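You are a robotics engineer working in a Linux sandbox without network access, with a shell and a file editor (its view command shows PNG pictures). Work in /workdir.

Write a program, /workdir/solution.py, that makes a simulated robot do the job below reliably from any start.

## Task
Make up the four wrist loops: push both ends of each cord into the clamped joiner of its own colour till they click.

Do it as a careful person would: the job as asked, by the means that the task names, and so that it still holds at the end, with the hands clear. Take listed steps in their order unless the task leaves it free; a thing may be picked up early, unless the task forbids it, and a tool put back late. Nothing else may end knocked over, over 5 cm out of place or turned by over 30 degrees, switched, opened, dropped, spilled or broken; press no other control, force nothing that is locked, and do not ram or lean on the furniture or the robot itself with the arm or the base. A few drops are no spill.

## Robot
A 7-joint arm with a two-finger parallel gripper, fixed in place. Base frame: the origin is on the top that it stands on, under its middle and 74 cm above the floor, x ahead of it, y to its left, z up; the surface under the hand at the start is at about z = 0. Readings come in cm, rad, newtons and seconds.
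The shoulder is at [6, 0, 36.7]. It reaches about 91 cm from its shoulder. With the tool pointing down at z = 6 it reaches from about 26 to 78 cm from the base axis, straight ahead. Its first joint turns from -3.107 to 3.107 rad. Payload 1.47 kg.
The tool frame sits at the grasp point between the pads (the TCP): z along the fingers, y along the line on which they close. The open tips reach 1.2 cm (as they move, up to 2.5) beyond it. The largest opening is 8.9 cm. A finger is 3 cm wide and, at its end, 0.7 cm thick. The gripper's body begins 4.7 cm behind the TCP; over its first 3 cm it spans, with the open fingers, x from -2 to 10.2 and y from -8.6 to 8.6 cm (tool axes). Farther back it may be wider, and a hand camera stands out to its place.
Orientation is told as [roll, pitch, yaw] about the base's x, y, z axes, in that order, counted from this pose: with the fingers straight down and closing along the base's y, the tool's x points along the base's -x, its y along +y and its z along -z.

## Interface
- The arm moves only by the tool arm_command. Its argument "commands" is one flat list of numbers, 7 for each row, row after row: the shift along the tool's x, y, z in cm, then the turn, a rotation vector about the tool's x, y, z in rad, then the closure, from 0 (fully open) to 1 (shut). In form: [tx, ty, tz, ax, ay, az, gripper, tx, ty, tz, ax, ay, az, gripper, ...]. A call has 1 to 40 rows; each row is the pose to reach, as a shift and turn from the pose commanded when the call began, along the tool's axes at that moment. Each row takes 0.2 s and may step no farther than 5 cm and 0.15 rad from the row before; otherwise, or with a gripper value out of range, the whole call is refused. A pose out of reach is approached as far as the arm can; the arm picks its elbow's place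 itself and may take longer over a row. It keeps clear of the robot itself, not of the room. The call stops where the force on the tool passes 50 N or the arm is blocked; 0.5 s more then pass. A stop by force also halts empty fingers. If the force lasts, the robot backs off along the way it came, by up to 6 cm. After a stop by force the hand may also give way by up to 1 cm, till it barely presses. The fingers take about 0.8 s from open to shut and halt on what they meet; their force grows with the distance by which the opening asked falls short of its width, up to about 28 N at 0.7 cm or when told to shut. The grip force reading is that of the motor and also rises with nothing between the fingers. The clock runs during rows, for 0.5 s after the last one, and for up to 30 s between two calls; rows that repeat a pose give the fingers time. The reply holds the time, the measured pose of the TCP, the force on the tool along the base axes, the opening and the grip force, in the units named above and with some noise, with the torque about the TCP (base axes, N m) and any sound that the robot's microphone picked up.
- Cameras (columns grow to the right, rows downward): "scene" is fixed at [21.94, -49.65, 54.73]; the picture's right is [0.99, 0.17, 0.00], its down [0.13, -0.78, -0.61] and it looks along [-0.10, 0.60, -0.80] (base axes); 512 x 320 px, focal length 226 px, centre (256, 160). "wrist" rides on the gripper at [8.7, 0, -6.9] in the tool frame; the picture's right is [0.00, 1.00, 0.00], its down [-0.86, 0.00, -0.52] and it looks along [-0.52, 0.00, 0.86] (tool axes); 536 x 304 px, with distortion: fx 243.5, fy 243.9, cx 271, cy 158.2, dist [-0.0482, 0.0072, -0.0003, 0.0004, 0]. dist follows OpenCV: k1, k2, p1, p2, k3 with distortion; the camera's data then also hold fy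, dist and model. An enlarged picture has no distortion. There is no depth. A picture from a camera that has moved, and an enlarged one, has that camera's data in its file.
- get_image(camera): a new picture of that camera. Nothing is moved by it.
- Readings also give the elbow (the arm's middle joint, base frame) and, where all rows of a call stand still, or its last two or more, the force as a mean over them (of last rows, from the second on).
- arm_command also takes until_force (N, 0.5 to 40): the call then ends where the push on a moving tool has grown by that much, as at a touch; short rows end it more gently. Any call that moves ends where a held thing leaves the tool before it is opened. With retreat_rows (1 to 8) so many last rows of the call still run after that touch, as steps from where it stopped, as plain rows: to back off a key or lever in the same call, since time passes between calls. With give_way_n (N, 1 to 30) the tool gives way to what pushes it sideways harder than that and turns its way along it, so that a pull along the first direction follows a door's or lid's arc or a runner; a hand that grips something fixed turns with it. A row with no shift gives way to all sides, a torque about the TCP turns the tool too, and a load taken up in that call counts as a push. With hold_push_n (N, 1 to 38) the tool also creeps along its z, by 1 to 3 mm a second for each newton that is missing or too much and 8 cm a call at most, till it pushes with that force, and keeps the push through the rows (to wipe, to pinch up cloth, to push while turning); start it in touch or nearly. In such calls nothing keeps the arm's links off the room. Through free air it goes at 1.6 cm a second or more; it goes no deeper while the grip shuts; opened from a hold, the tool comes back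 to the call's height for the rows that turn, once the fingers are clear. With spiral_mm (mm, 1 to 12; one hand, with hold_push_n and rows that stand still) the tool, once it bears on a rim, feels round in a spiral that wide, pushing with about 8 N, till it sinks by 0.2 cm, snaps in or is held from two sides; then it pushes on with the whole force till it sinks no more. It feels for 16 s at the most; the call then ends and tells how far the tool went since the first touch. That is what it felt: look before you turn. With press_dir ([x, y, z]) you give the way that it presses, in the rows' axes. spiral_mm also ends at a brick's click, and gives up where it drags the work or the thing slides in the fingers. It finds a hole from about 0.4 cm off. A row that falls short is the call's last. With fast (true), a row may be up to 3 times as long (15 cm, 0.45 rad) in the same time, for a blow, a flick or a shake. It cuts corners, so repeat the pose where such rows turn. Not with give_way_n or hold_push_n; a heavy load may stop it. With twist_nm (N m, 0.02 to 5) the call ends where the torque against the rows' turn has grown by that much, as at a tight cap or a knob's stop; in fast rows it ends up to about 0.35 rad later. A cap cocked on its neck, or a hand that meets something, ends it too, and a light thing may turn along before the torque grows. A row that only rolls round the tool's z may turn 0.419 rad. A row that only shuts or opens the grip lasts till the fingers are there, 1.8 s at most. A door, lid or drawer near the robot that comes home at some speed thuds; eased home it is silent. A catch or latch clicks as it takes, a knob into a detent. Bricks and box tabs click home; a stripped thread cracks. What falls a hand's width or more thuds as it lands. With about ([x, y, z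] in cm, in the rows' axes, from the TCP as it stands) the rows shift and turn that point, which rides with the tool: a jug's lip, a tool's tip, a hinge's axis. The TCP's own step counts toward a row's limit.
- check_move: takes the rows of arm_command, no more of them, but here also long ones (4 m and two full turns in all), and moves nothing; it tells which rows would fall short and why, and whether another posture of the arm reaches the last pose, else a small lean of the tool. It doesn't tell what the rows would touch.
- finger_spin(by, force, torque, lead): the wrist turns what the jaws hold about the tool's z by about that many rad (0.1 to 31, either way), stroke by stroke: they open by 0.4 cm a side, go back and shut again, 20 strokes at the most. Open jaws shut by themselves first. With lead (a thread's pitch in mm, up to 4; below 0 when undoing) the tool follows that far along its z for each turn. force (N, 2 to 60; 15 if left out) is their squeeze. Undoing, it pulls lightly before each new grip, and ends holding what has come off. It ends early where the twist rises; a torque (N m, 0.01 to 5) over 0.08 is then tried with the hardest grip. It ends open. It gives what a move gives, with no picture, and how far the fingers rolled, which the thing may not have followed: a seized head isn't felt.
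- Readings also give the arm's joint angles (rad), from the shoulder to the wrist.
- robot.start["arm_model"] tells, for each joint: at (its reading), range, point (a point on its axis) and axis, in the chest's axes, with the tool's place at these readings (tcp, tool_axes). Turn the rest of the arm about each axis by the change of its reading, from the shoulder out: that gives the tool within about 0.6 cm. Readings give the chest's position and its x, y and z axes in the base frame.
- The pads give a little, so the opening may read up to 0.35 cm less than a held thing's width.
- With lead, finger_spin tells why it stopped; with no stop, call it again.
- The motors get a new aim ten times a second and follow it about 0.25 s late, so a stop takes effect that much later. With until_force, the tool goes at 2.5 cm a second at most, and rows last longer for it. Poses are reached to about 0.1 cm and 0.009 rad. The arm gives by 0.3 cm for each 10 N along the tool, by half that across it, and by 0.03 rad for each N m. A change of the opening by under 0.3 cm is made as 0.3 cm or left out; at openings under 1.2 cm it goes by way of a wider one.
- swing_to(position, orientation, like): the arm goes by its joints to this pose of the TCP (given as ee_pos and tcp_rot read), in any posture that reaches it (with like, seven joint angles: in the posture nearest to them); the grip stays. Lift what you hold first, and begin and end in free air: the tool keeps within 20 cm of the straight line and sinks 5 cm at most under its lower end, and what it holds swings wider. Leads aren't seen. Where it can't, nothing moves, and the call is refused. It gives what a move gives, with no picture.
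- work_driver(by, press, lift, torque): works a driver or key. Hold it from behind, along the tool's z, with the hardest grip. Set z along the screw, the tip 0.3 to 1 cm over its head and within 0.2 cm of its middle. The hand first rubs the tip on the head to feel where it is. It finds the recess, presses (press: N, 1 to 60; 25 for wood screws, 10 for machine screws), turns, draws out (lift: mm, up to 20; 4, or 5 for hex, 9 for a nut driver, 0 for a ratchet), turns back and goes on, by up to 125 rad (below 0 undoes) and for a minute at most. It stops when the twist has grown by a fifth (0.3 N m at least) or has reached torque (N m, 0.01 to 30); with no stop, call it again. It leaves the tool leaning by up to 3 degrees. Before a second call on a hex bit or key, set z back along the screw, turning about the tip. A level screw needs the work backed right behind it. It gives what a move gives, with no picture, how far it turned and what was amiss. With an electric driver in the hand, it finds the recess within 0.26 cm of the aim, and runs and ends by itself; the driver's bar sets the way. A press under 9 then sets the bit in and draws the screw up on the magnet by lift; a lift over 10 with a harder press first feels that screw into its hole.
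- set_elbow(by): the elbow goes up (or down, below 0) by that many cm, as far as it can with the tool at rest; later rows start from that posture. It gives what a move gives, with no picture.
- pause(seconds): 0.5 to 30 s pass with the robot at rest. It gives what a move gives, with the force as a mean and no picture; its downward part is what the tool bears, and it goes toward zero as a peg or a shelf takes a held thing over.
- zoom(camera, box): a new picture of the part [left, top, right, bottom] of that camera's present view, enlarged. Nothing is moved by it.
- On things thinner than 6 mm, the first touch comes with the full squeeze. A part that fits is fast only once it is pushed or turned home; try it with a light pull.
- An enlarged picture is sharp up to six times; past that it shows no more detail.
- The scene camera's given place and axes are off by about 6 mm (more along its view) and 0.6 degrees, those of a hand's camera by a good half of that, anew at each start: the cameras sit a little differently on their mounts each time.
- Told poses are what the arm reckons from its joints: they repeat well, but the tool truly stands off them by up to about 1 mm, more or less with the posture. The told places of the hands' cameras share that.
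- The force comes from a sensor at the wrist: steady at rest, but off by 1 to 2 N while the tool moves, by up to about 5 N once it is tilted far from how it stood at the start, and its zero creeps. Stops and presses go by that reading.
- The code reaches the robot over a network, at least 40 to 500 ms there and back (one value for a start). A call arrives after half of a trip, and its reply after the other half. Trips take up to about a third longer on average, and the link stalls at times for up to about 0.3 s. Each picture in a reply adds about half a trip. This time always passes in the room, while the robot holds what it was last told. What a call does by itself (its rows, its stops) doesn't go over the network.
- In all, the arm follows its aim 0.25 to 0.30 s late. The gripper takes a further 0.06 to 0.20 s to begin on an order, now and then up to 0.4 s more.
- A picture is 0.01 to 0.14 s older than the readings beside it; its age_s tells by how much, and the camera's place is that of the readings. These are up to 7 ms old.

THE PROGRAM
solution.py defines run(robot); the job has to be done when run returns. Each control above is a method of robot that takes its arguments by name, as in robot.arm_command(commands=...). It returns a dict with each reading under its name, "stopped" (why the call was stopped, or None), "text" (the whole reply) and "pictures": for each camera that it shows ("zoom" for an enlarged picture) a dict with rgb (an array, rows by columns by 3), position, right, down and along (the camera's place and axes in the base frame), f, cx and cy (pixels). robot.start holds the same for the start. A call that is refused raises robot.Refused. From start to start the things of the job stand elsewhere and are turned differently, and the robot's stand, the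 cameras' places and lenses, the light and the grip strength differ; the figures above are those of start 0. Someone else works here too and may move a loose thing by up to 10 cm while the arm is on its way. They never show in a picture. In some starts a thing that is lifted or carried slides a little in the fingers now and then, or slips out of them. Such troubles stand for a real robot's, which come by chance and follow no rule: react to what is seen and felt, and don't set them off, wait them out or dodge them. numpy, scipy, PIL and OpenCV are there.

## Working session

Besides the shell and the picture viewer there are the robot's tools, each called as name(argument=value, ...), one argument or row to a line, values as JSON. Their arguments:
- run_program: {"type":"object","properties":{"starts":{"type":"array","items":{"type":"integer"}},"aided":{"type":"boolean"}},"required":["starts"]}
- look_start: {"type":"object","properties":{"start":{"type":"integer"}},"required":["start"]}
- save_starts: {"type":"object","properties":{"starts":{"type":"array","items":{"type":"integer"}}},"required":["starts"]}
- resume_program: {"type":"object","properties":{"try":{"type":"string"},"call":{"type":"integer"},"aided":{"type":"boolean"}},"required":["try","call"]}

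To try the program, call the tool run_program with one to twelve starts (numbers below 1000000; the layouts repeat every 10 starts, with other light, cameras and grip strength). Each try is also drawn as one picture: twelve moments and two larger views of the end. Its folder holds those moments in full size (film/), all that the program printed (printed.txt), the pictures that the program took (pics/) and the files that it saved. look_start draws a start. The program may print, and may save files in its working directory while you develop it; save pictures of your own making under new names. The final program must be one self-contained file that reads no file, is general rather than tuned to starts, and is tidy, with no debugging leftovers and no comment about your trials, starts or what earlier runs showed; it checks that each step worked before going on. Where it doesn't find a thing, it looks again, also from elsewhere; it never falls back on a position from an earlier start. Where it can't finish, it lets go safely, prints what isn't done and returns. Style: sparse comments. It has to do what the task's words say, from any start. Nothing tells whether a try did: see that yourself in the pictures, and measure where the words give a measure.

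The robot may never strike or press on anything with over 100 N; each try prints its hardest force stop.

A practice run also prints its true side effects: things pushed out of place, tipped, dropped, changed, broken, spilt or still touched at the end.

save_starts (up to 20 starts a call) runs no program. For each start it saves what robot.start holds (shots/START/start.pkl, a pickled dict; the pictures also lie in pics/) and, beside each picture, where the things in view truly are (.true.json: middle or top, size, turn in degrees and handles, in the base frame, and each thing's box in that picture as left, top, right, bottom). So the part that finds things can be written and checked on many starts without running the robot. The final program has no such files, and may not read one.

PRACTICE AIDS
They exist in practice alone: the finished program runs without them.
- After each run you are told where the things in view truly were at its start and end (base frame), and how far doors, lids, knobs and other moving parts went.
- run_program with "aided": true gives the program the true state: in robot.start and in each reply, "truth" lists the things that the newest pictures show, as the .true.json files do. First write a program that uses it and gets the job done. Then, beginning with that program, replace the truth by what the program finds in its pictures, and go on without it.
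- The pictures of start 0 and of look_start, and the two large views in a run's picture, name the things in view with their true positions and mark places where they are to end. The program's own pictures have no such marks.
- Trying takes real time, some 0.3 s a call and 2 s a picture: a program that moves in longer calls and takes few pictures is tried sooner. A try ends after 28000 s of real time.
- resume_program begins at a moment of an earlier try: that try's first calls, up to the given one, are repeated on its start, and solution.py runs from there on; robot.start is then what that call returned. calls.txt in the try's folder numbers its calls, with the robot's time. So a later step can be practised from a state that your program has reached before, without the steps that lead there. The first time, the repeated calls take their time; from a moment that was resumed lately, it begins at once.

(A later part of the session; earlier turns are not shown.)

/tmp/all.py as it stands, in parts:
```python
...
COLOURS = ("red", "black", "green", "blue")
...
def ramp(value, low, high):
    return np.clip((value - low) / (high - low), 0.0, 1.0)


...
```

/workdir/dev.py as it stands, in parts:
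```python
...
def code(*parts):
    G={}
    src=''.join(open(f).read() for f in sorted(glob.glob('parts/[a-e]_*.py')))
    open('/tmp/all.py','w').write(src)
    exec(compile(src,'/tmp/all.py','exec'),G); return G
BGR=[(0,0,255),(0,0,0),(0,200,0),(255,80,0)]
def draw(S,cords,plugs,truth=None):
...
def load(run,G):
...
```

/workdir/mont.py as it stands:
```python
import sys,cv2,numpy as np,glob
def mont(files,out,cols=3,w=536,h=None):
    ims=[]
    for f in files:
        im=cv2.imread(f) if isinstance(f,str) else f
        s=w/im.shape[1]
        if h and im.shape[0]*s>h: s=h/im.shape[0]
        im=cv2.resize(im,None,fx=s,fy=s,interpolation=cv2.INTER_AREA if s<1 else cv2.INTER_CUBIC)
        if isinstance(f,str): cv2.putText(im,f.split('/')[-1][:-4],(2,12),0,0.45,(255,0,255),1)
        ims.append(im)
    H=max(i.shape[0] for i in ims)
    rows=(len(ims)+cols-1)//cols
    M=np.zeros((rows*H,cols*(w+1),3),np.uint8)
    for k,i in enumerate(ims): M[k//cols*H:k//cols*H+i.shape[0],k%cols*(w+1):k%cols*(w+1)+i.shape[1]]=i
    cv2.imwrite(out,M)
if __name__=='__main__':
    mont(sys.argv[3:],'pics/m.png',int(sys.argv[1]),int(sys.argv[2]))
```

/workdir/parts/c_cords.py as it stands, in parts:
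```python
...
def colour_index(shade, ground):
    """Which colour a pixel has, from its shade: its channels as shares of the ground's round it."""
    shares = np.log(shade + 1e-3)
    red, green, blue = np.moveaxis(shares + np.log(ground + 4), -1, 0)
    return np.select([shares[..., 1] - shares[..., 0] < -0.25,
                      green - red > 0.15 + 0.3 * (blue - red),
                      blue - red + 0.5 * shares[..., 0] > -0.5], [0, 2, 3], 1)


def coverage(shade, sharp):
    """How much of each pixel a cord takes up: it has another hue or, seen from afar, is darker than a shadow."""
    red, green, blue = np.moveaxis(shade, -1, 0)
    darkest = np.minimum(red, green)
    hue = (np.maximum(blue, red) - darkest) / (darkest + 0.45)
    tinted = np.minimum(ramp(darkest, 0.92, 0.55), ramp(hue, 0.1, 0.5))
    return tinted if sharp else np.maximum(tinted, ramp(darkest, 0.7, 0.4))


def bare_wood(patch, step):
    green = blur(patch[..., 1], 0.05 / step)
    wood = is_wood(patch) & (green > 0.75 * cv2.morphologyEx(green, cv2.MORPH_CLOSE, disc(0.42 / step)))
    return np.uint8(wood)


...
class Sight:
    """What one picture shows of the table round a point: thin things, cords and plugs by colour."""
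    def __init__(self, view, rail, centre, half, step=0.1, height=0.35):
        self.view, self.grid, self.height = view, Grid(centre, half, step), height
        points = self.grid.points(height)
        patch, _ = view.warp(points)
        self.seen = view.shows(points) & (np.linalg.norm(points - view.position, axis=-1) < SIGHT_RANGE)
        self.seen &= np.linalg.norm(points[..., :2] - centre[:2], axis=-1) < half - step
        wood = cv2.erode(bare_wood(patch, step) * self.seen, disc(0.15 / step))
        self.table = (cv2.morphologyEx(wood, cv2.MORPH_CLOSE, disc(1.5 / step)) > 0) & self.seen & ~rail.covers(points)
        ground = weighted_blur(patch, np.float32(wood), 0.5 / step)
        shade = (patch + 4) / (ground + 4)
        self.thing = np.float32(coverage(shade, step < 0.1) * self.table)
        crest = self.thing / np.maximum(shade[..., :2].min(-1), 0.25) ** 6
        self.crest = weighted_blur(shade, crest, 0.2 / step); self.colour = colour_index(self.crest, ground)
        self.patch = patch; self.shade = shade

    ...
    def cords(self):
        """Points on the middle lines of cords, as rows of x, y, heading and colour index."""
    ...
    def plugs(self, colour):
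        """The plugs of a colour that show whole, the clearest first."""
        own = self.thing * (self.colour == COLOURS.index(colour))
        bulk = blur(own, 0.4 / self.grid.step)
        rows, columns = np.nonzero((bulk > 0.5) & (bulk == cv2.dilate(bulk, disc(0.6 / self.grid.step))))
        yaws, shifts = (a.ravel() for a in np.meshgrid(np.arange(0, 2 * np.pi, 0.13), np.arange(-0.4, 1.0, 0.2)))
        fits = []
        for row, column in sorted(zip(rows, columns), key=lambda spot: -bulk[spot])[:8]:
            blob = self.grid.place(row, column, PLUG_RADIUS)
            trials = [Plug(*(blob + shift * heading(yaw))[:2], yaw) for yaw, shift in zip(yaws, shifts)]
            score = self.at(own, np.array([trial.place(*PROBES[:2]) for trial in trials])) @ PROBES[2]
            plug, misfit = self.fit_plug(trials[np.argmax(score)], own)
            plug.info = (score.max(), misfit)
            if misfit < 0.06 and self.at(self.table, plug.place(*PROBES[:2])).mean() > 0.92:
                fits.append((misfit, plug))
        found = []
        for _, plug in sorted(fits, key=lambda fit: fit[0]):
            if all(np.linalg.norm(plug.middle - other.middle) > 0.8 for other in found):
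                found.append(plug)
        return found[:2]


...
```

View /workdir/pics/m.png

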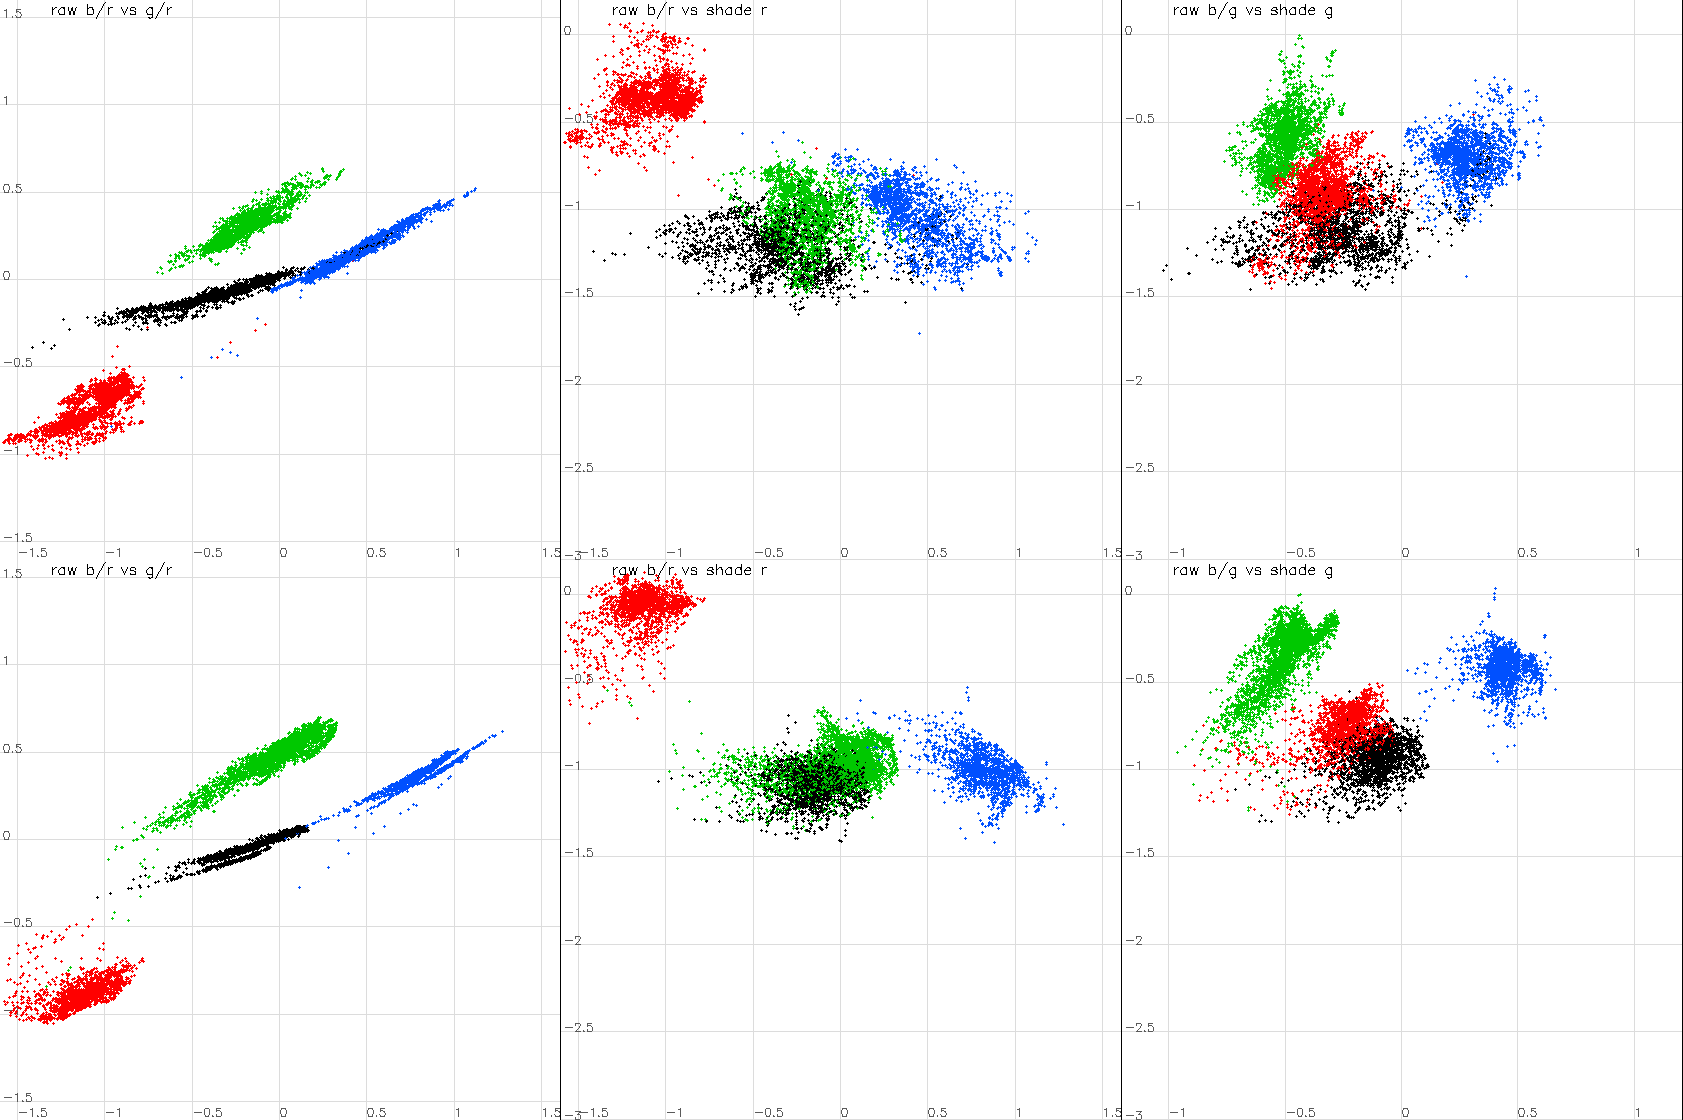

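```bash
cd /workdir && python3 - <<'EOF'
p='parts/c_cords.py'; s=open(p).read()
s=s.replace('''    return np.select([shares[..., 1] - shares[..., 0] < -0.25,
                      green - red > 0.15 + 0.3 * (blue - red),
                      blue - red + 0.5 * shares[..., 0] > -0.5], [0, 2, 3], 1)
''','''    return np.select([shares[..., 1] - shares[..., 0] < -0.25,
                      green - red > 0.22 + 0.38 * (blue - red),
                      blue - green + 0.5 * shares[..., 1] > -0.3], [0, 2, 3], 1)
''')
open(p,'w').write(s)
EOF
time python3 ev.py 016 019
cat > th.py <<'EOF'
from dev import *
G=code(); globals().update(G)
ims=[]; DD={}
for a in sys.argv[2:]:
    r,n=a.split(':'); n=int(n); r=glob.glob('runs/*'+r)[-1][5:] if not r.startswith('0') else r
    if r not in DD: DD={r:load(r,G)}
    D=DD[r]; n=min((k for k,*_ in D['sights']),key=lambda k:abs(k-n))
    v=D['views'][n]; S=Sight(v,D['rail'],*v.args); C=S.cords(); PL=[(k,p) for k,c in enumerate(COLOURS) for p in S.plugs(c)]
    print(r,n,v.who[1],[(COLOURS[k],*np.round(p.middle[:2],2).tolist(),round(np.degrees(p.yaw)),np.round(p.info,3).tolist()) for k,p in PL])
    im=draw(S,[],PL); cv2.putText(im,r[-2:]+':'+str(n),(2,14),0,.5,(255,255,255),1); ims.append(im)
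    S.patch=255-S.thing[...,None]*(255-np.array(BGR)[:,::-1][S.colour]); ims.append(draw(S,[],[]))
c=int(sys.argv[1]); mont(ims,'pics/m.png',c,1800//c,1800//c)
EOF
python3 th.py 4 018_start32:220 018_start32:227 018_start31:90 018_start37:204 018_start37:38 018_start39:32
```

```text
wide 69 mean [ 0.01 -0.04  0.38] sd [0.12 0.11 0.86] misfit [1.79 2.93 5.02]
close 8 mean [-0.03 -0.03 -0.14] sd [0.05 0.1  0.42] misfit [0.83 1.33 1.36]
30 126 False green miss [46.4 -8. ] None
30 126 False green miss [47.5 -7.7] None
34 133 False green false [ 27.52 -24.49] (np.float64(17.78293287754059), np.float64(0.0071027841471335024))
37 103 False blue false [ 19.   -11.21] (np.float64(13.113139815628529), np.float64(0.04571208306792885))
39 98 False red miss [57.1  1.7] None
018_start32 220 grip_plug []
018_start32 228 grip_plug [('red', 46.87, -22.84, 350, [14.938, 0.025])]
018_start31 91 grip_plug [('red', 42.2, -20.82, 14, [17.993, 0.014])]
018_start37 204 grip_plug [('blue', 60.16, -21.25, 237, [17.992, 0.012])]
018_start37 39 look_at [('black', 14.31, -7.52, 98, [16.616, 0.007]), ('black', 18.55, -6.7, 101, [14.144, 0.013]), ('blue', 19.23, 1.36, 124, [17.508, 0.011]), ('blue', 15.56, -1.03, 125, [17.572, 0.022])]
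018_start39 32 look_at [('black', 16.03, -13.07, 107, [16.483, 0.004]), ('black', 20.23, -11.8, 107, [17.416, 0.005])]
real	0m10.754s
user	0m18.913s
sys	0m1.013s
```

View /workdir/pics/m.png

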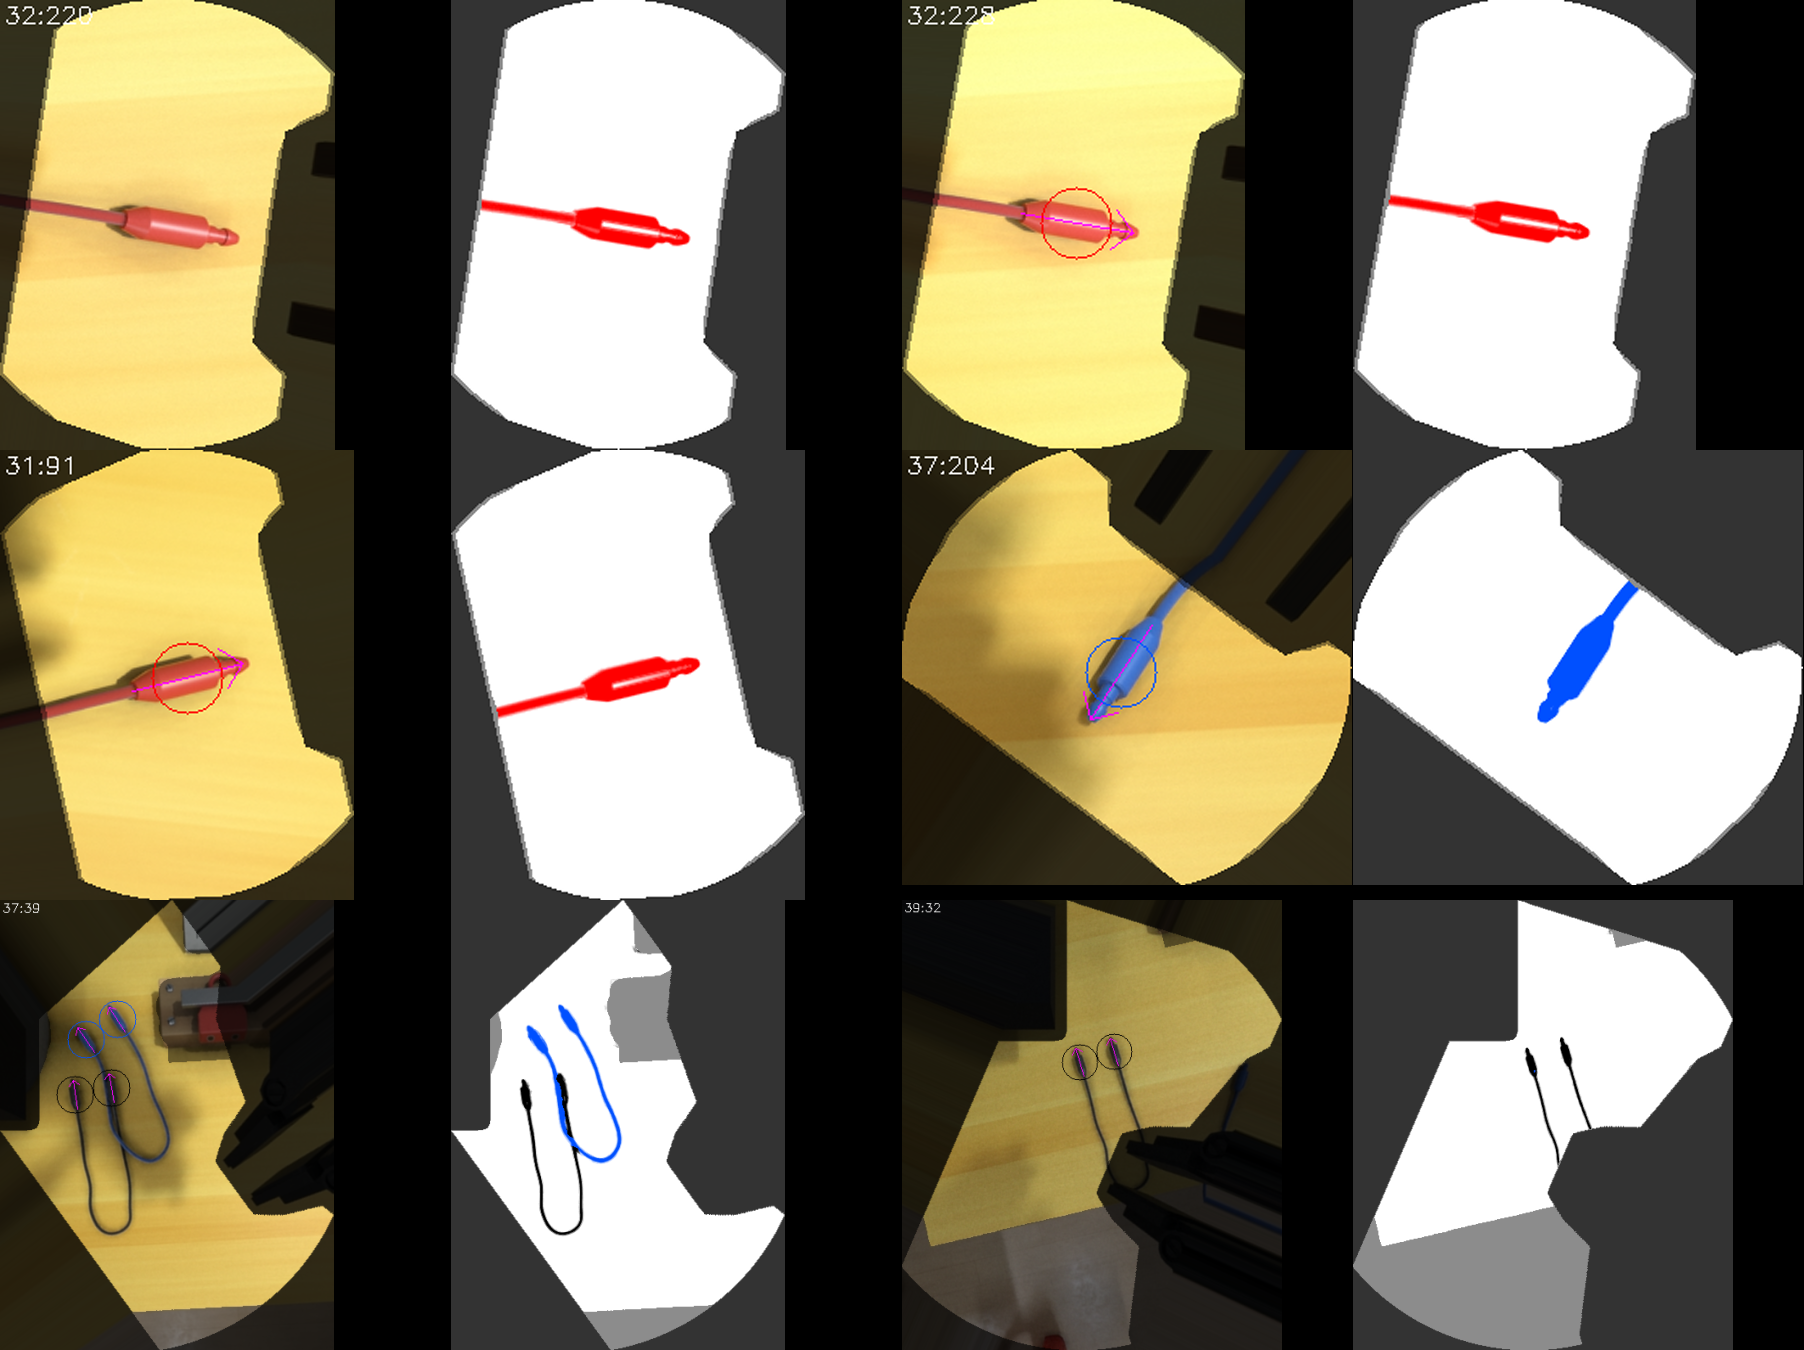

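```bash
cd /workdir && python3 - <<'EOF'
p='parts/c_cords.py'; s=open(p).read()
a=s.index('def coverage'); b=s.index('def bare_wood')
s=s[:a]+'''def tint(shade):
    """How far (0 to 1) each pixel's hue differs from the ground's; shadows have none."""
    red, green, blue = np.moveaxis(np.log(shade), -1, 0)
    return ramp(np.hypot(red - green, blue - green), 0.2, 0.55)


def coverage(shade):
    """How much of each pixel a far cord takes up: it is darker than a shadow, or of another hue."""
    red, green, blue = np.moveaxis(shade, -1, 0)
    darkest = np.minimum(red, green)
    hue = (np.maximum(blue, red) - darkest) / (darkest + 0.45)
    return np.maximum(np.minimum(ramp(darkest, 0.92, 0.55), ramp(hue, 0.1, 0.5)), ramp(darkest, 0.7, 0.4))


'''+s[b:]
s=s.replace("coverage(shade, step < 0.1) * self.table","(tint if step < 0.1 else coverage)(shade) * self.table")
s=s.replace(".mean() > 0.92:",".mean() > 0.85:")
open(p,'w').write(s)
EOF
time python3 ev.py 016 019
python3 th.py 4 018_start32:220 018_start32:227 018_start31:90 018_start38:271 018_start38:309 018_start38:237 019_start39:98 019_start37:103
```

```text
wide 73 mean [ 0.01 -0.03  0.35] sd [0.12 0.11 0.86] misfit [1.68 2.9  5.02]
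close 8 mean [-0.03 -0.03 -0.15] sd [0.06 0.1  0.37] misfit [0.96 2.19 2.25]
30 126 False green miss [46.4 -8. ] None
30 126 False green miss [47.5 -7.7] None
34 133 False green false [ 27.52 -24.49] (np.float64(17.78293287754059), np.float64(0.0071027841471335024))
37 103 False blue false [18.39 -6.95] (np.float64(10.918892033398151), np.float64(0.01847391747396935))
37 103 False blue false [ 19.   -11.21] (np.float64(13.113139815628529), np.float64(0.04571208306792885))
39 98 False red miss [57.1  1.7] None
018_start32 220 grip_plug [('red', 46.87, -22.84, 350, [18.0, 0.003])]
018_start32 228 grip_plug [('red', 46.86, -22.83, 350, [18.0, 0.003])]
018_start31 91 grip_plug [('red', 42.18, -20.82, 14, [18.0, 0.005])]
018_start38 271 grip_plug [('black', 38.31, -10.47, 135, [18.0, 0.012])]
018_start38 309 grip_plug [('black', 27.25, -23.66, 200, [18.0, 0.013])]
018_start38 237 pinch []
019_start39 98 look_at [('red', 53.46, -1.04, 127, [16.575, 0.01]), ('blue', 46.95, -16.69, 196, [17.925, 0.009]), ('blue', 55.05, 1.87, 118, [17.948, 0.009])]
019_start37 103 look_at [('black', 18.63, -7.03, 98, [16.902, 0.017]), ('green', 46.82, -7.67, 94, [16.634, 0.049]), ('green', 50.54, -7.12, 97, [17.541, 0.05]), ('blue', 18.39, -6.95, 92, [10.919, 0.018]), ('blue', 19.0, -11.21, 285, [13.113, 0.046])]
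real	0m10.412s
user	0m19.169s
sys	0m0.909s
```

View /workdir/pics/m.png

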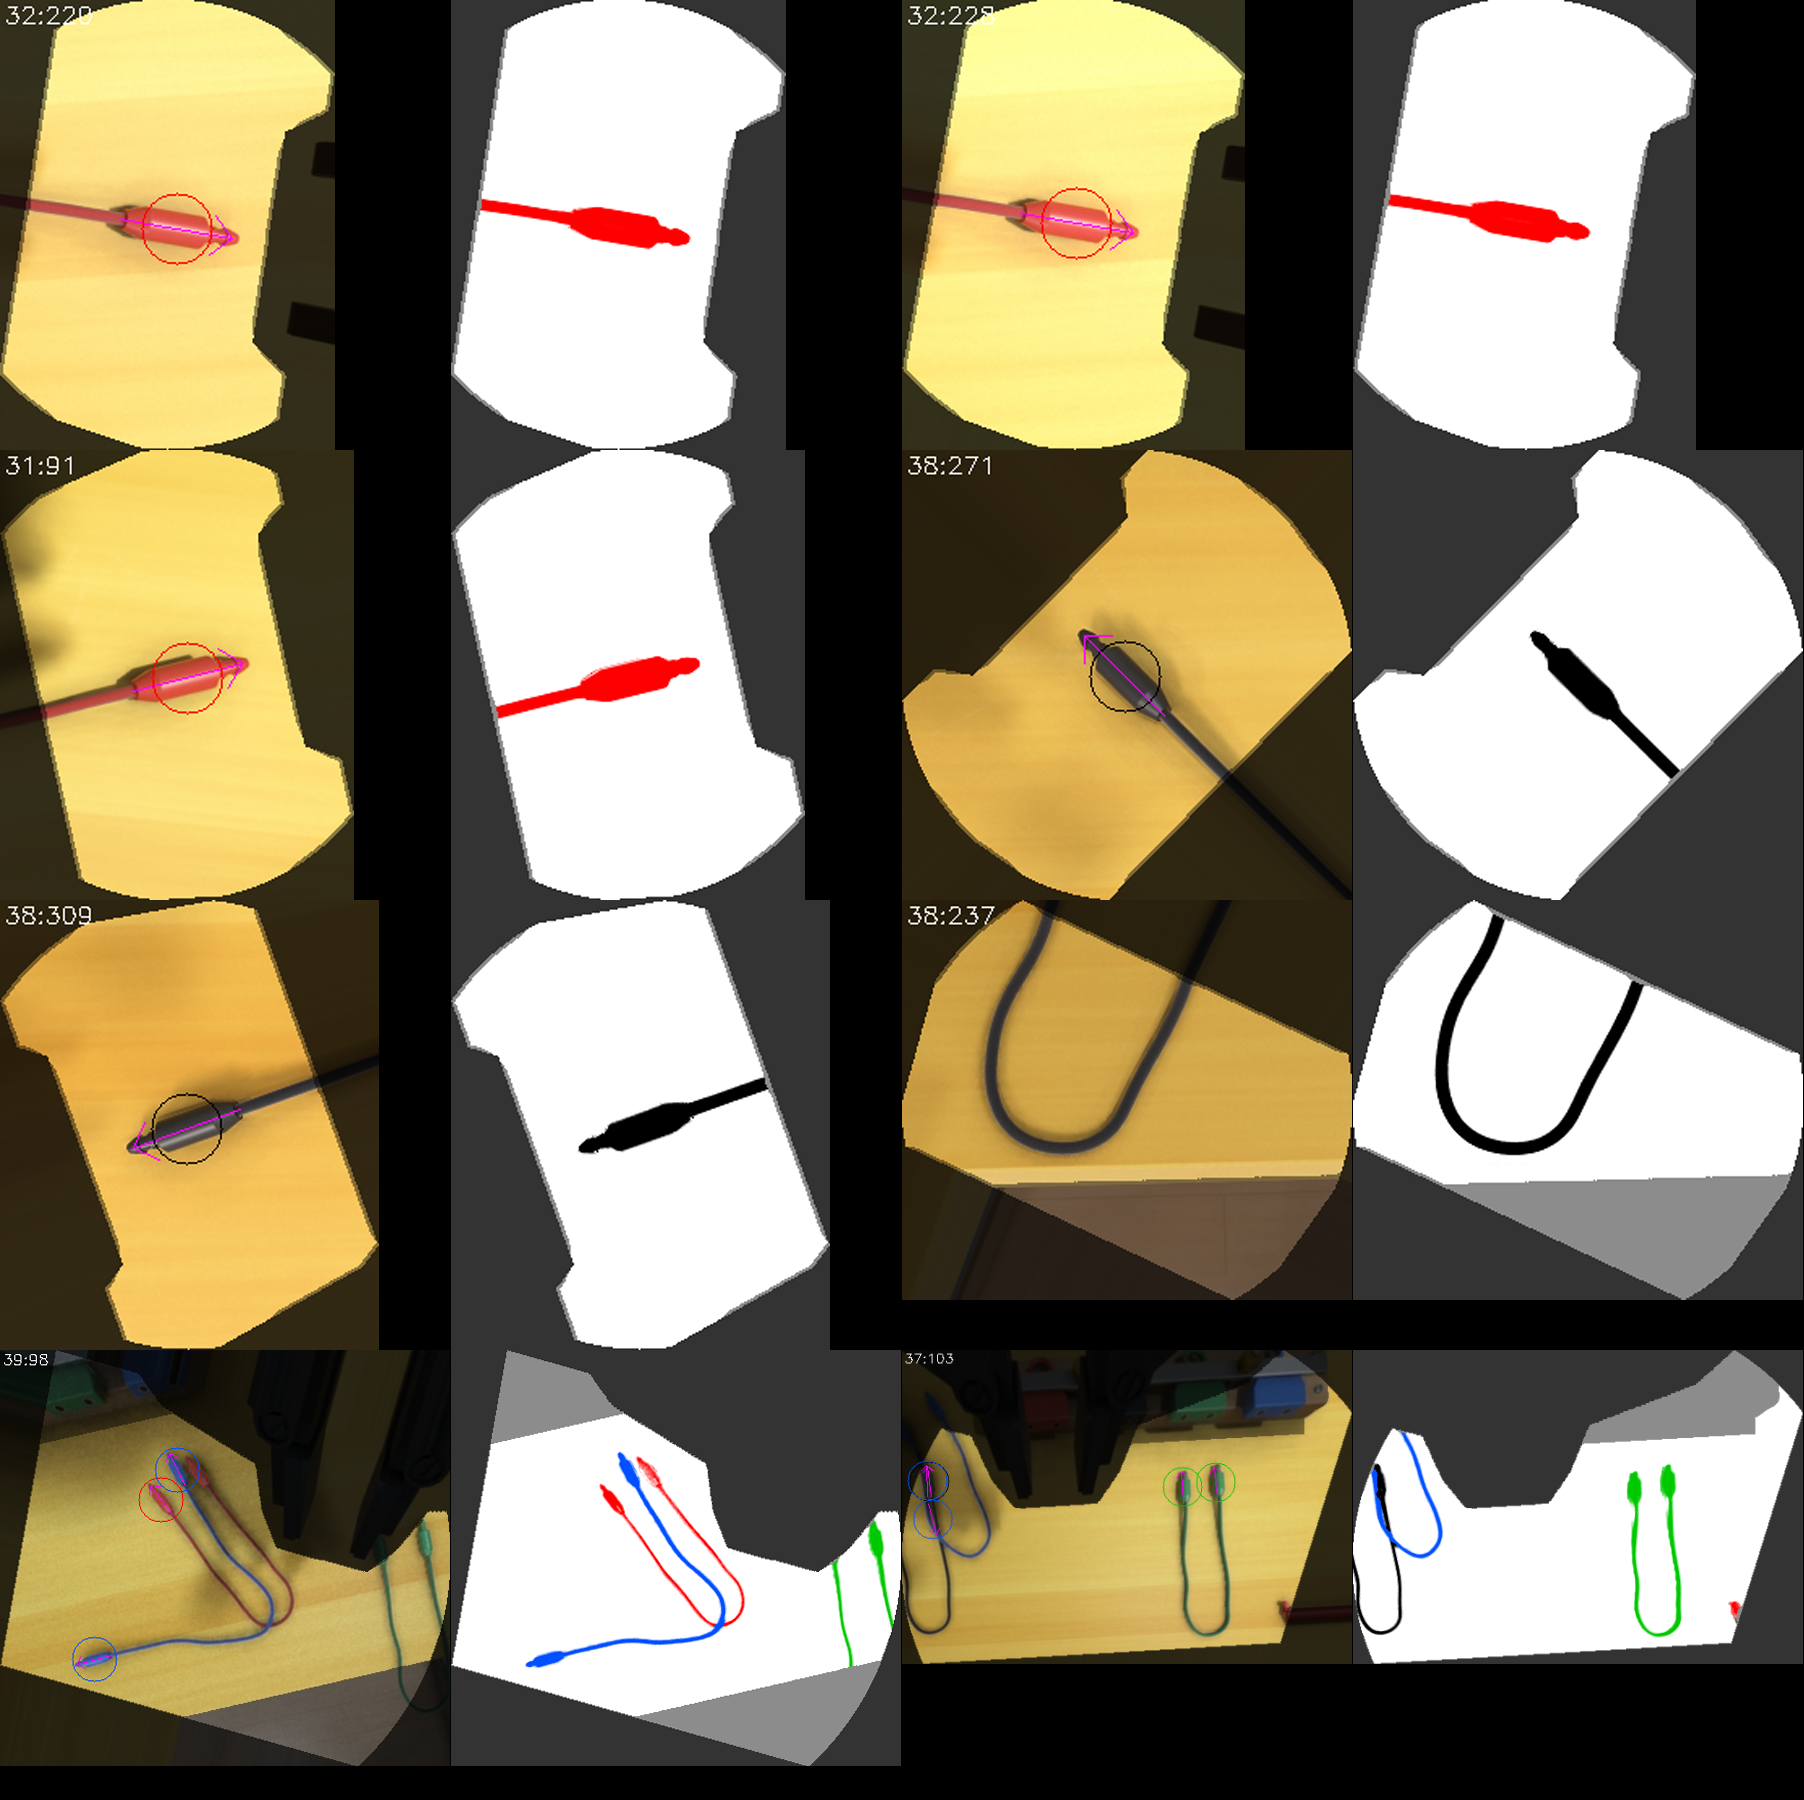

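```bash
cd /workdir && python3 - <<'EOF'
import re,glob,numpy as np
for run in sorted(glob.glob('runs/018*')):
    last=0; L=open(run+'/trace.txt').read().split('\n'); out=[]
    for i,l in enumerate(L):
        m=re.match(r'(\d+) \S+ (\S+) \[(.*?)\] \[(.*?)\].* q \[(.*?)\] e \[(.*?)\]',l)
        if not m: continue
        q=np.array(eval(m[5])); p=np.array(eval(m[3]))
        bad=abs(q[4])>0.9
        if bad!=last or (bad and len(out)<8): out.append(f'{m[1]} {m[2][:30]} r={np.hypot(p[0]-6,p[1]):.1f} z={p[2]} rot={m[4]} q={q.tolist()}')
        last=bad
    print(run); print('\n'.join(out[:12]))
EOF
```

```text
runs/018_start30
16 travel<go<measure_rail r=28.0 z=11.39 rot=0.0, -0.351, 1.044 q=[-0.4, -0.06, 0.04, 2.88, 0.95, 0.43, 0.85]
19 travel<go<measure_rail r=30.0 z=11.35 rot=-0.003, -0.101, 1.641 q=[-0.34, -0.02, 0.16, 2.83, 0.29, 0.37, 1.05]
136 straight<pinch<g r=23.0 z=5.48 rot=0.0, -0.004, 2.013 q=[0.46, -0.64, -1.98, 2.88, -1.6, 0.58, 1.14]
137 straight<pinch<g r=23.1 z=3.54 rot=0.0, -0.004, 2.013 q=[0.56, -0.73, -2.1, 2.84, -1.73, 0.62, 1.23]
138 straight<touch_down<pinch r=23.0 z=2.53 rot=0.002, -0.002, 2.013 q=[0.59, -0.77, -2.15, 2.82, -1.8, 0.64, 1.26]
139 straight<pinch<g r=23.0 z=2.54 rot=0.002, -0.002, 2.013 q=[0.59, -0.77, -2.15, 2.82, -1.8, 0.64, 1.26]
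140 open_to<pinch<g r=23.0 z=2.53 rot=0.002, -0.002, 2.021 q=[0.59, -0.77, -2.15, 2.82, -1.8, 0.64, 1.25]
141 straight<rise<drag r=23.0 z=7.01 rot=0.0, -0.003, 2.021 q=[0.35, -0.58, -1.84, 2.92, -1.49, 0.56, 1.05]
143 raise_elbow<travel<drag r=38.8 z=7.1 rot=0.003, 0.002, 2.335 q=[1.91, -0.37, -2.74, 2.52, -0.5, 0.31, 0.43]
191 travel<go<look_at r=32.7 z=15.95 rot=0.0, 0.451, 1.613 q=[0.07, -0.17, -0.41, 2.81, -1.05, 0.56, 2.11]
194 travel<go<look_at r=48.9 z=12.11 rot=0.0, 0.218, 1.115 q=[-0.13, 0.44, -0.32, 2.17, -0.15, 0.57, 1.73]
216 travel<go<look_at r=23.7 z=11.96 rot=-0.002, 0.452, 1.618 q=[0.35, -0.27, -0.6, 3.03, -1.28, 0.61, 2.46]
runs/018_start31
16 travel<go<measure_rail r=26.0 z=11.38 rot=0.002, -0.346, 0.866 q=[-0.58, -0.12, -0.01, 2.94, 0.91, 0.44, 0.84]
19 travel<go<measure_rail r=27.8 z=11.45 rot=0.003, -0.1, 1.463 q=[-0.54, -0.08, 0.16, 2.89, 0.3, 0.38, 1.02]
231 travel<go<look_at r=54.6 z=15.96 rot=0.002, 0.45, 1.964 q=[-0.49, 0.44, 0.38, 2.08, -1.0, 0.66, 1.83]
234 travel<go<look_at r=48.4 z=15.99 rot=-0.003, 0.374, 1.26 q=[-0.77, 0.28, 0.16, 2.25, -0.73, 0.62, 1.87]
273 travel<go<look_at r=44.5 z=11.96 rot=0.004, 0.448, 0.965 q=[-1.22, 0.55, 0.84, 2.2, -1.07, 1.01, 2.54]
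274 raise_elbow<travel<go r=44.5 z=11.95 rot=0.003, 0.448, 0.967 q=[-0.92, 0.43, 0.5, 2.22, -0.9, 0.87, 2.44]
307 straight<grip_plug<g r=21.5 z=5.64 rot=-0.004, 0.004, 1.766 q=[0.24, -0.45, -2.06, 2.93, -1.6, 0.39, 1.11]
308 straight<grip_plug<g r=21.5 z=3.77 rot=0.0, -0.005, 1.766 q=[0.33, -0.59, -2.17, 2.88, -1.74, 0.48, 1.21]
316 travel<carry<g r=37.0 z=9.51 rot=0.0, -0.004, 1.496 q=[1.13, -0.47, -2.12, 2.54, -0.89, 0.52, 1.42]
492 travel<go<look_at r=39.8 z=15.82 rot=0.005, 0.452, 1.716 q=[-0.19, 0.06, -0.01, 2.57, -0.92, 0.55, 2.03]
493 travel<go<look_at r=54.9 z=15.9 rot=-0.005, 0.45, 1.958 q=[-0.16, 0.42, 0.04, 2.08, -0.82, 0.56, 1.74]
531 travel<go<look_at r=23.5 z=12.03 rot=-0.002, 0.447, 1.464 q=[-0.49, -0.25, 0.24, 3.05, -1.0, 0.46, 2.36]
runs/018_start32
12 travel<go<measure_rail r=28.7 z=11.33 rot=-0.002, -0.349, 1.077 q=[-0.42, -0.04, 0.05, 2.85, 0.92, 0.44, 0.83]
15 travel<go<measure_rail r=30.5 z=11.43 rot=0.0, -0.096, 1.676 q=[-0.34, -0.01, 0.15, 2.81, 0.25, 0.38, 1.04]
41 travel<go<look_at r=33.9 z=13.79 rot=-0.016, 0.356, 2.112 q=[-0.8, -0.02, 0.19, 2.92, 0.95, -0.15, -0.55]
43 travel<go<look_at r=33.0 z=17.24 rot=0.002, 0.29, 1.375 q=[-1.7, -0.46, 1.17, 2.85, 0.37, 0.4, 0.87]
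57 travel<go<look_at r=55.4 z=15.93 rot=0.005, 0.448, 2.138 q=[-0.22, 0.46, 0.32, 2.03, -0.95, 0.67, 1.82]
60 travel<go<work_on r=46.4 z=14.49 rot=0.0, 0.29, -3.128 q=[-0.92, 0.3, 0.7, 2.48, -0.67, 0.19, 0.36]
67 straight<grip_plug<g r=31.2 z=8.07 rot=0.002, -0.004, 0.606 q=[-1.95, 1.23, 1.39, 2.66, -1.57, 1.18, -3.06]
68 straight<rise<go r=31.3 z=8.86 rot=-0.011, -0.003, 0.597 q=[-1.98, 1.35, 1.44, 2.68, -1.6, 1.31, -3.06]
72 raise_elbow<travel<go r=34.9 z=12.94 rot=0.002, 0.0, -1.192 q=[-1.76, 0.19, 1.32, 2.67, -0.42, 0.46, -2.01]
214 travel<go<look_at r=33.2 z=11.95 rot=0.002, 0.452, 1.637 q=[-0.94, 0.1, 0.86, 2.7, -1.09, 0.6, 2.41]
217 travel<go<work_on r=39.7 z=11.94 rot=-0.002, 0.213, 0.684 q=[-1.1, 0.35, 0.78, 2.38, -0.66, 0.74, 2.66]
307 travel<go<look_at r=51.3 z=15.9 rot=0.002, 0.456, 2.134 q=[-0.14, 0.33, 0.18, 2.21, -0.94, 0.56, 1.83]
runs/018_start34
9 travel<go<measure_rail r=33.4 z=11.94 rot=0.0, -0.353, -2.469 q=[-1.24, 0.03, -0.08, 2.75, -1.01, 0.38, -1.03]
12 travel<go<measure_rail r=39.8 z=11.6 rot=-0.002, -0.347, -3.068 q=[-1.22, 0.26, -0.06, 2.42, -0.57, 0.62, -0.85]
117 travel<go<look_at r=51.2 z=15.89 rot=-0.002, 0.452, 2.684 q=[-1.32, 0.33, -0.18, 2.22, 0.94, 0.56, -1.83]
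120 travel<go<look_at r=43.7 z=16.05 rot=-0.002, 0.373, 2.3 q=[-0.52, 0.1, -0.27, 2.65, 0.51, 0.02, -0.45]
234 travel<go<look_at r=49.5 z=15.93 rot=0.003, 0.448, 2.686 q=[-1.19, 0.3, -0.33, 2.27, 1.0, 0.58, -1.89]
237 travel<go<look_at r=65.0 z=15.9 rot=-0.002, 0.452, 2.686 q=[-1.13, 0.69, -0.29, 1.68, 0.9, 0.7, -1.55]
259 travel<go<look_at r=38.6 z=15.89 rot=-0.003, 0.375, -2.969 q=[-0.57, -0.02, 0.08, 2.7, 0.96, 0.28, -1.58]
260 travel<go<look_at r=33.4 z=16.03 rot=0.004, 0.298, 2.447 q=[-0.97, -0.3, 0.96, 2.93, 0.33, 0.16, 0.37]
270 travel<go<look_at r=50.9 z=15.91 rot=-0.007, 0.452, 2.682 q=[-0.93, 0.41, -0.65, 2.19, 1.11, 0.72, -1.96]
275 raise_elbow<travel<go r=63.9 z=15.84 rot=0.002, 0.452, 2.681 q=[-1.27, 0.64, -0.14, 1.74, 0.79, 0.63, -1.53]
runs/018_start35
15 travel<go<measure_rail r=28.6 z=11.37 rot=-0.004, -0.347, 0.967 q=[-0.54, -0.04, 0.07, 2.86, 0.93, 0.44, 0.84]
18 travel<go<measure_rail r=30.4 z=11.37 rot=-0.002, -0.105, 1.571 q=[-0.46, -0.01, 0.17, 2.81, 0.28, 0.38, 1.02]
230 travel<go<look_at r=54.0 z=15.95 rot=-0.002, 0.454, 2.047 q=[-0.43, 0.43, 0.42, 2.09, -1.02, 0.66, 1.86]
233 travel<go<look_at r=68.4 z=15.94 rot=0.001, 0.45, 2.054 q=[-0.48, 0.81, 0.39, 1.5, -0.94, 0.78, 1.5]
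234 raise_elbow<travel<go r=68.4 z=15.94 rot=0.001, 0.45, 2.054 q=[-0.36, 0.78, 0.22, 1.51, -0.81, 0.72, 1.45]
254 travel<go<look_at r=35.1 z=15.95 rot=0.0, 0.456, 1.55 q=[0.0, -0.08, -0.39, 2.73, -1.0, 0.55, 2.09]
257 travel<go<look_at r=51.9 z=13.83 rot=0.002, 0.323, 1.265 q=[-0.1, 0.46, -0.28, 2.06, -0.33, 0.65, 1.79]
265 travel<go<look_at r=26.6 z=15.87 rot=0.002, 0.454, 1.548 q=[0.19, -0.37, -0.42, 2.96, -1.02, 0.72, 2.24]
268 travel<go<look_at r=38.6 z=15.89 rot=0.005, 0.452, 0.989 q=[0.09, 0.12, -0.56, 2.49, -0.62, 0.7, 2.19]
334 travel<go<look_at r=39.1 z=11.97 rot=0.0, 0.454, 1.55 q=[0.01, 0.19, -0.39, 2.57, -1.02, 0.42, 2.16]
337 travel<go<drag r=46.5 z=12.01 rot=-0.002, 0.202, 2.285 q=[-0.63, 0.3, 0.08, 2.42, -0.36, 0.24, 0.65]
runs/018_start36
13 travel<go<measure_rail r=21.6 z=11.41 rot=0.0, -0.352, 1.149 q=[-0.59, -0.26, 0.23, 3.07, 0.96, 0.51, 0.74]
16 travel<go<measure_rail r=23.2 z=11.45 rot=-0.004, -0.098, 1.744 q=[-0.51, -0.25, 0.48, 3.04, 0.56, 0.4, 0.83]
61 travel<go<look_at r=40.0 z=15.93 rot=0.002, 0.45, 1.723 q=[-0.44, 0.08, 0.32, 2.54, -0.91, 0.59, 2.08]
64 travel<go<look_at r=45.4 z=20.82 rot=0.0, 0.22, 2.22 q=[-0.4, 0.07, 0.44, 2.38, -0.38, 0.6, 1.26]
200 straight<settle<rear_push r=19.3 z=5.09 rot=-0.004, 0.003, 1.719 q=[0.9, 0.29, -0.71, 2.95, 1.74, 0.19, -0.12]
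201 straight<settle<rear_push r=19.3 z=5.05 rot=0.007, -0.002, 1.721 q=[0.89, 0.29, -0.71, 2.95, 1.69, 0.19, -0.07]
202 straight<settle<rear_push r=19.4 z=5.18 rot=-0.002, 0.002, 1.719 q=[0.9, 0.28, -0.71, 2.95, 1.72, 0.18, -0.1]
203 open_to<rear_push<g r=19.4 z=5.18 rot=-0.002, 0.002, 1.719 q=[0.89, 0.29, -0.71, 2.95, 1.72, 0.18, -0.1]
runs/018_start37
15 travel<go<measure_rail r=28.0 z=11.31 rot=0.0, -0.353, 1.046 q=[-0.45, -0.06, 0.11, 2.88, 0.97, 0.43, 0.84]
18 travel<go<measure_rail r=29.9 z=11.4 rot=-0.003, -0.103, 1.644 q=[-0.39, -0.02, 0.22, 2.83, 0.3, 0.37, 1.05]
145 travel<go<look_at r=33.8 z=15.89 rot=-0.004, 0.452, 1.627 q=[-0.34, -0.11, 0.1, 2.76, -0.92, 0.54, 2.1]
148 travel<go<work_on r=45.5 z=11.97 rot=-0.002, -0.002, 2.159 q=[-0.51, 0.35, 0.32, 2.3, -0.21, 0.52, 0.95]
206 straight<grip_plug<g r=58.3 z=8.13 rot=-0.004, 0.0, -0.983 q=[0.57, 1.49, -1.4, 1.64, 1.5, 1.4, 3.06]
207 straight<rise<go r=58.3 z=9.48 rot=-0.004, 0.0, -0.983 q=[0.58, 1.48, -1.43, 1.65, 1.49, 1.43, 3.07]
208 travel<go<look_at r=52.9 z=12.97 rot=0.0, 0.0, -0.105 q=[0.68, 1.4, -1.48, 1.89, 1.43, 1.43, 2.05]
209 raise_elbow<travel<go r=52.9 z=12.99 rot=0.002, 0.002, -0.11 q=[0.42, 0.76, -0.93, 1.95, 0.81, 0.87, 2.3]
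runs/018_start38
11 travel<go<measure_rail r=23.4 z=11.36 rot=0.0, -0.354, 1.004 q=[-0.45, -0.22, 0.16, 3.04, 1.08, 0.43, 0.83]
14 travel<go<measure_rail r=25.6 z=11.41 rot=0.003, -0.101, 1.607 q=[-0.46, -0.16, 0.4, 2.97, 0.46, 0.37, 1.03]
117 straight<grip_plug<g r=27.4 z=3.7 rot=-0.002, 0.001, 1.12 q=[-0.48, 0.34, 0.0, 2.8, -1.0, 0.0, 2.54]
118 straight<touch_down<grip_plug r=27.3 z=2.5 rot=-0.002, 0.001, 1.12 q=[-0.33, 0.4, -0.15, 2.77, -1.08, -0.06, 2.63]
119 straight<grip_plug<g r=27.4 z=2.7 rot=0.007, 0.0, 1.112 q=[-0.42, 0.39, -0.06, 2.77, -1.04, -0.03, 2.59]
120 open_to<grip_plug<g r=27.4 z=2.69 rot=0.007, 0.0, 1.112 q=[-0.42, 0.39, -0.07, 2.77, -1.04, -0.03, 2.59]
121 straight<rise<carry r=27.4 z=9.47 rot=0.007, -0.002, 1.112 q=[-1.08, -0.0, 0.84, 2.93, 0.03, 0.22, 1.76]
122 travel<carry<g r=22.1 z=5.21 rot=-0.002, 0.0, 1.595 q=[-0.79, 0.22, 0.03, 2.92, -1.4, 0.0, 2.19]
141 straight<rise<fit_end r=20.3 z=9.42 rot=-0.004, 0.005, 1.599 q=[0.11, -0.21, -0.41, 3.16, -0.48, 0.19, 1.72]
240 straight<pinch<g r=29.4 z=3.51 rot=0.002, 0.003, 1.007 q=[-1.14, 0.37, -0.14, 2.74, 0.99, 0.06, -0.13]
244 straight<rise<drag r=29.3 z=6.98 rot=0.002, -0.002, 1.004 q=[-0.84, 0.21, -0.51, 2.82, 0.65, 0.17, 0.16]
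runs/018_start39
12 travel<go<measure_rail r=28.8 z=11.36 rot=-0.002, -0.353, 1.22 q=[-0.26, -0.05, 0.12, 2.86, 0.98, 0.42, 0.86]
15 travel<go<measure_rail r=30.7 z=11.39 rot=0.003, -0.103, 1.819 q=[-0.19, 0.0, 0.22, 2.8, 0.27, 0.38, 1.09]
115 travel<go<look_at r=29.0 z=11.98 rot=-0.003, 0.445, 1.798 q=[-0.97, -0.09, 0.15, 2.9, -1.85, 0.21, 2.34]
118 travel<go<look_at r=30.0 z=15.95 rot=0.001, 0.222, 1.799 q=[-0.49, -0.29, -0.02, 2.94, -0.48, 0.38, 1.27]
145 travel<go<look_at r=25.6 z=15.9 rot=-0.004, 0.452, 1.796 q=[0.13, -0.4, -0.1, 3.02, -0.91, 0.63, 2.15]
148 travel<go<look_at r=28.4 z=15.87 rot=-0.002, 0.452, 1.796 q=[0.15, -0.26, -0.07, 2.9, -0.88, 0.62, 2.19]
243 travel<go<look_at r=38.2 z=15.97 rot=-0.003, 0.447, 1.798 q=[0.1, -0.0, -0.31, 2.65, -0.97, 0.49, 2.0]
246 travel<go<look_at r=29.3 z=16.01 rot=-0.002, 0.218, 1.299 q=[-0.14, -0.32, -0.56, 2.89, -0.74, 0.56, 1.8]
249 travel<go<look_at r=37.0 z=15.91 rot=0.0, 0.45, 1.796 q=[0.11, -0.02, -0.21, 2.66, -0.93, 0.54, 2.07]
252 travel<go<look_at r=45.6 z=20.78 rot=-0.003, 0.22, 1.792 q=[0.08, 0.09, -0.22, 2.34, -0.3, 0.66, 1.45]
```

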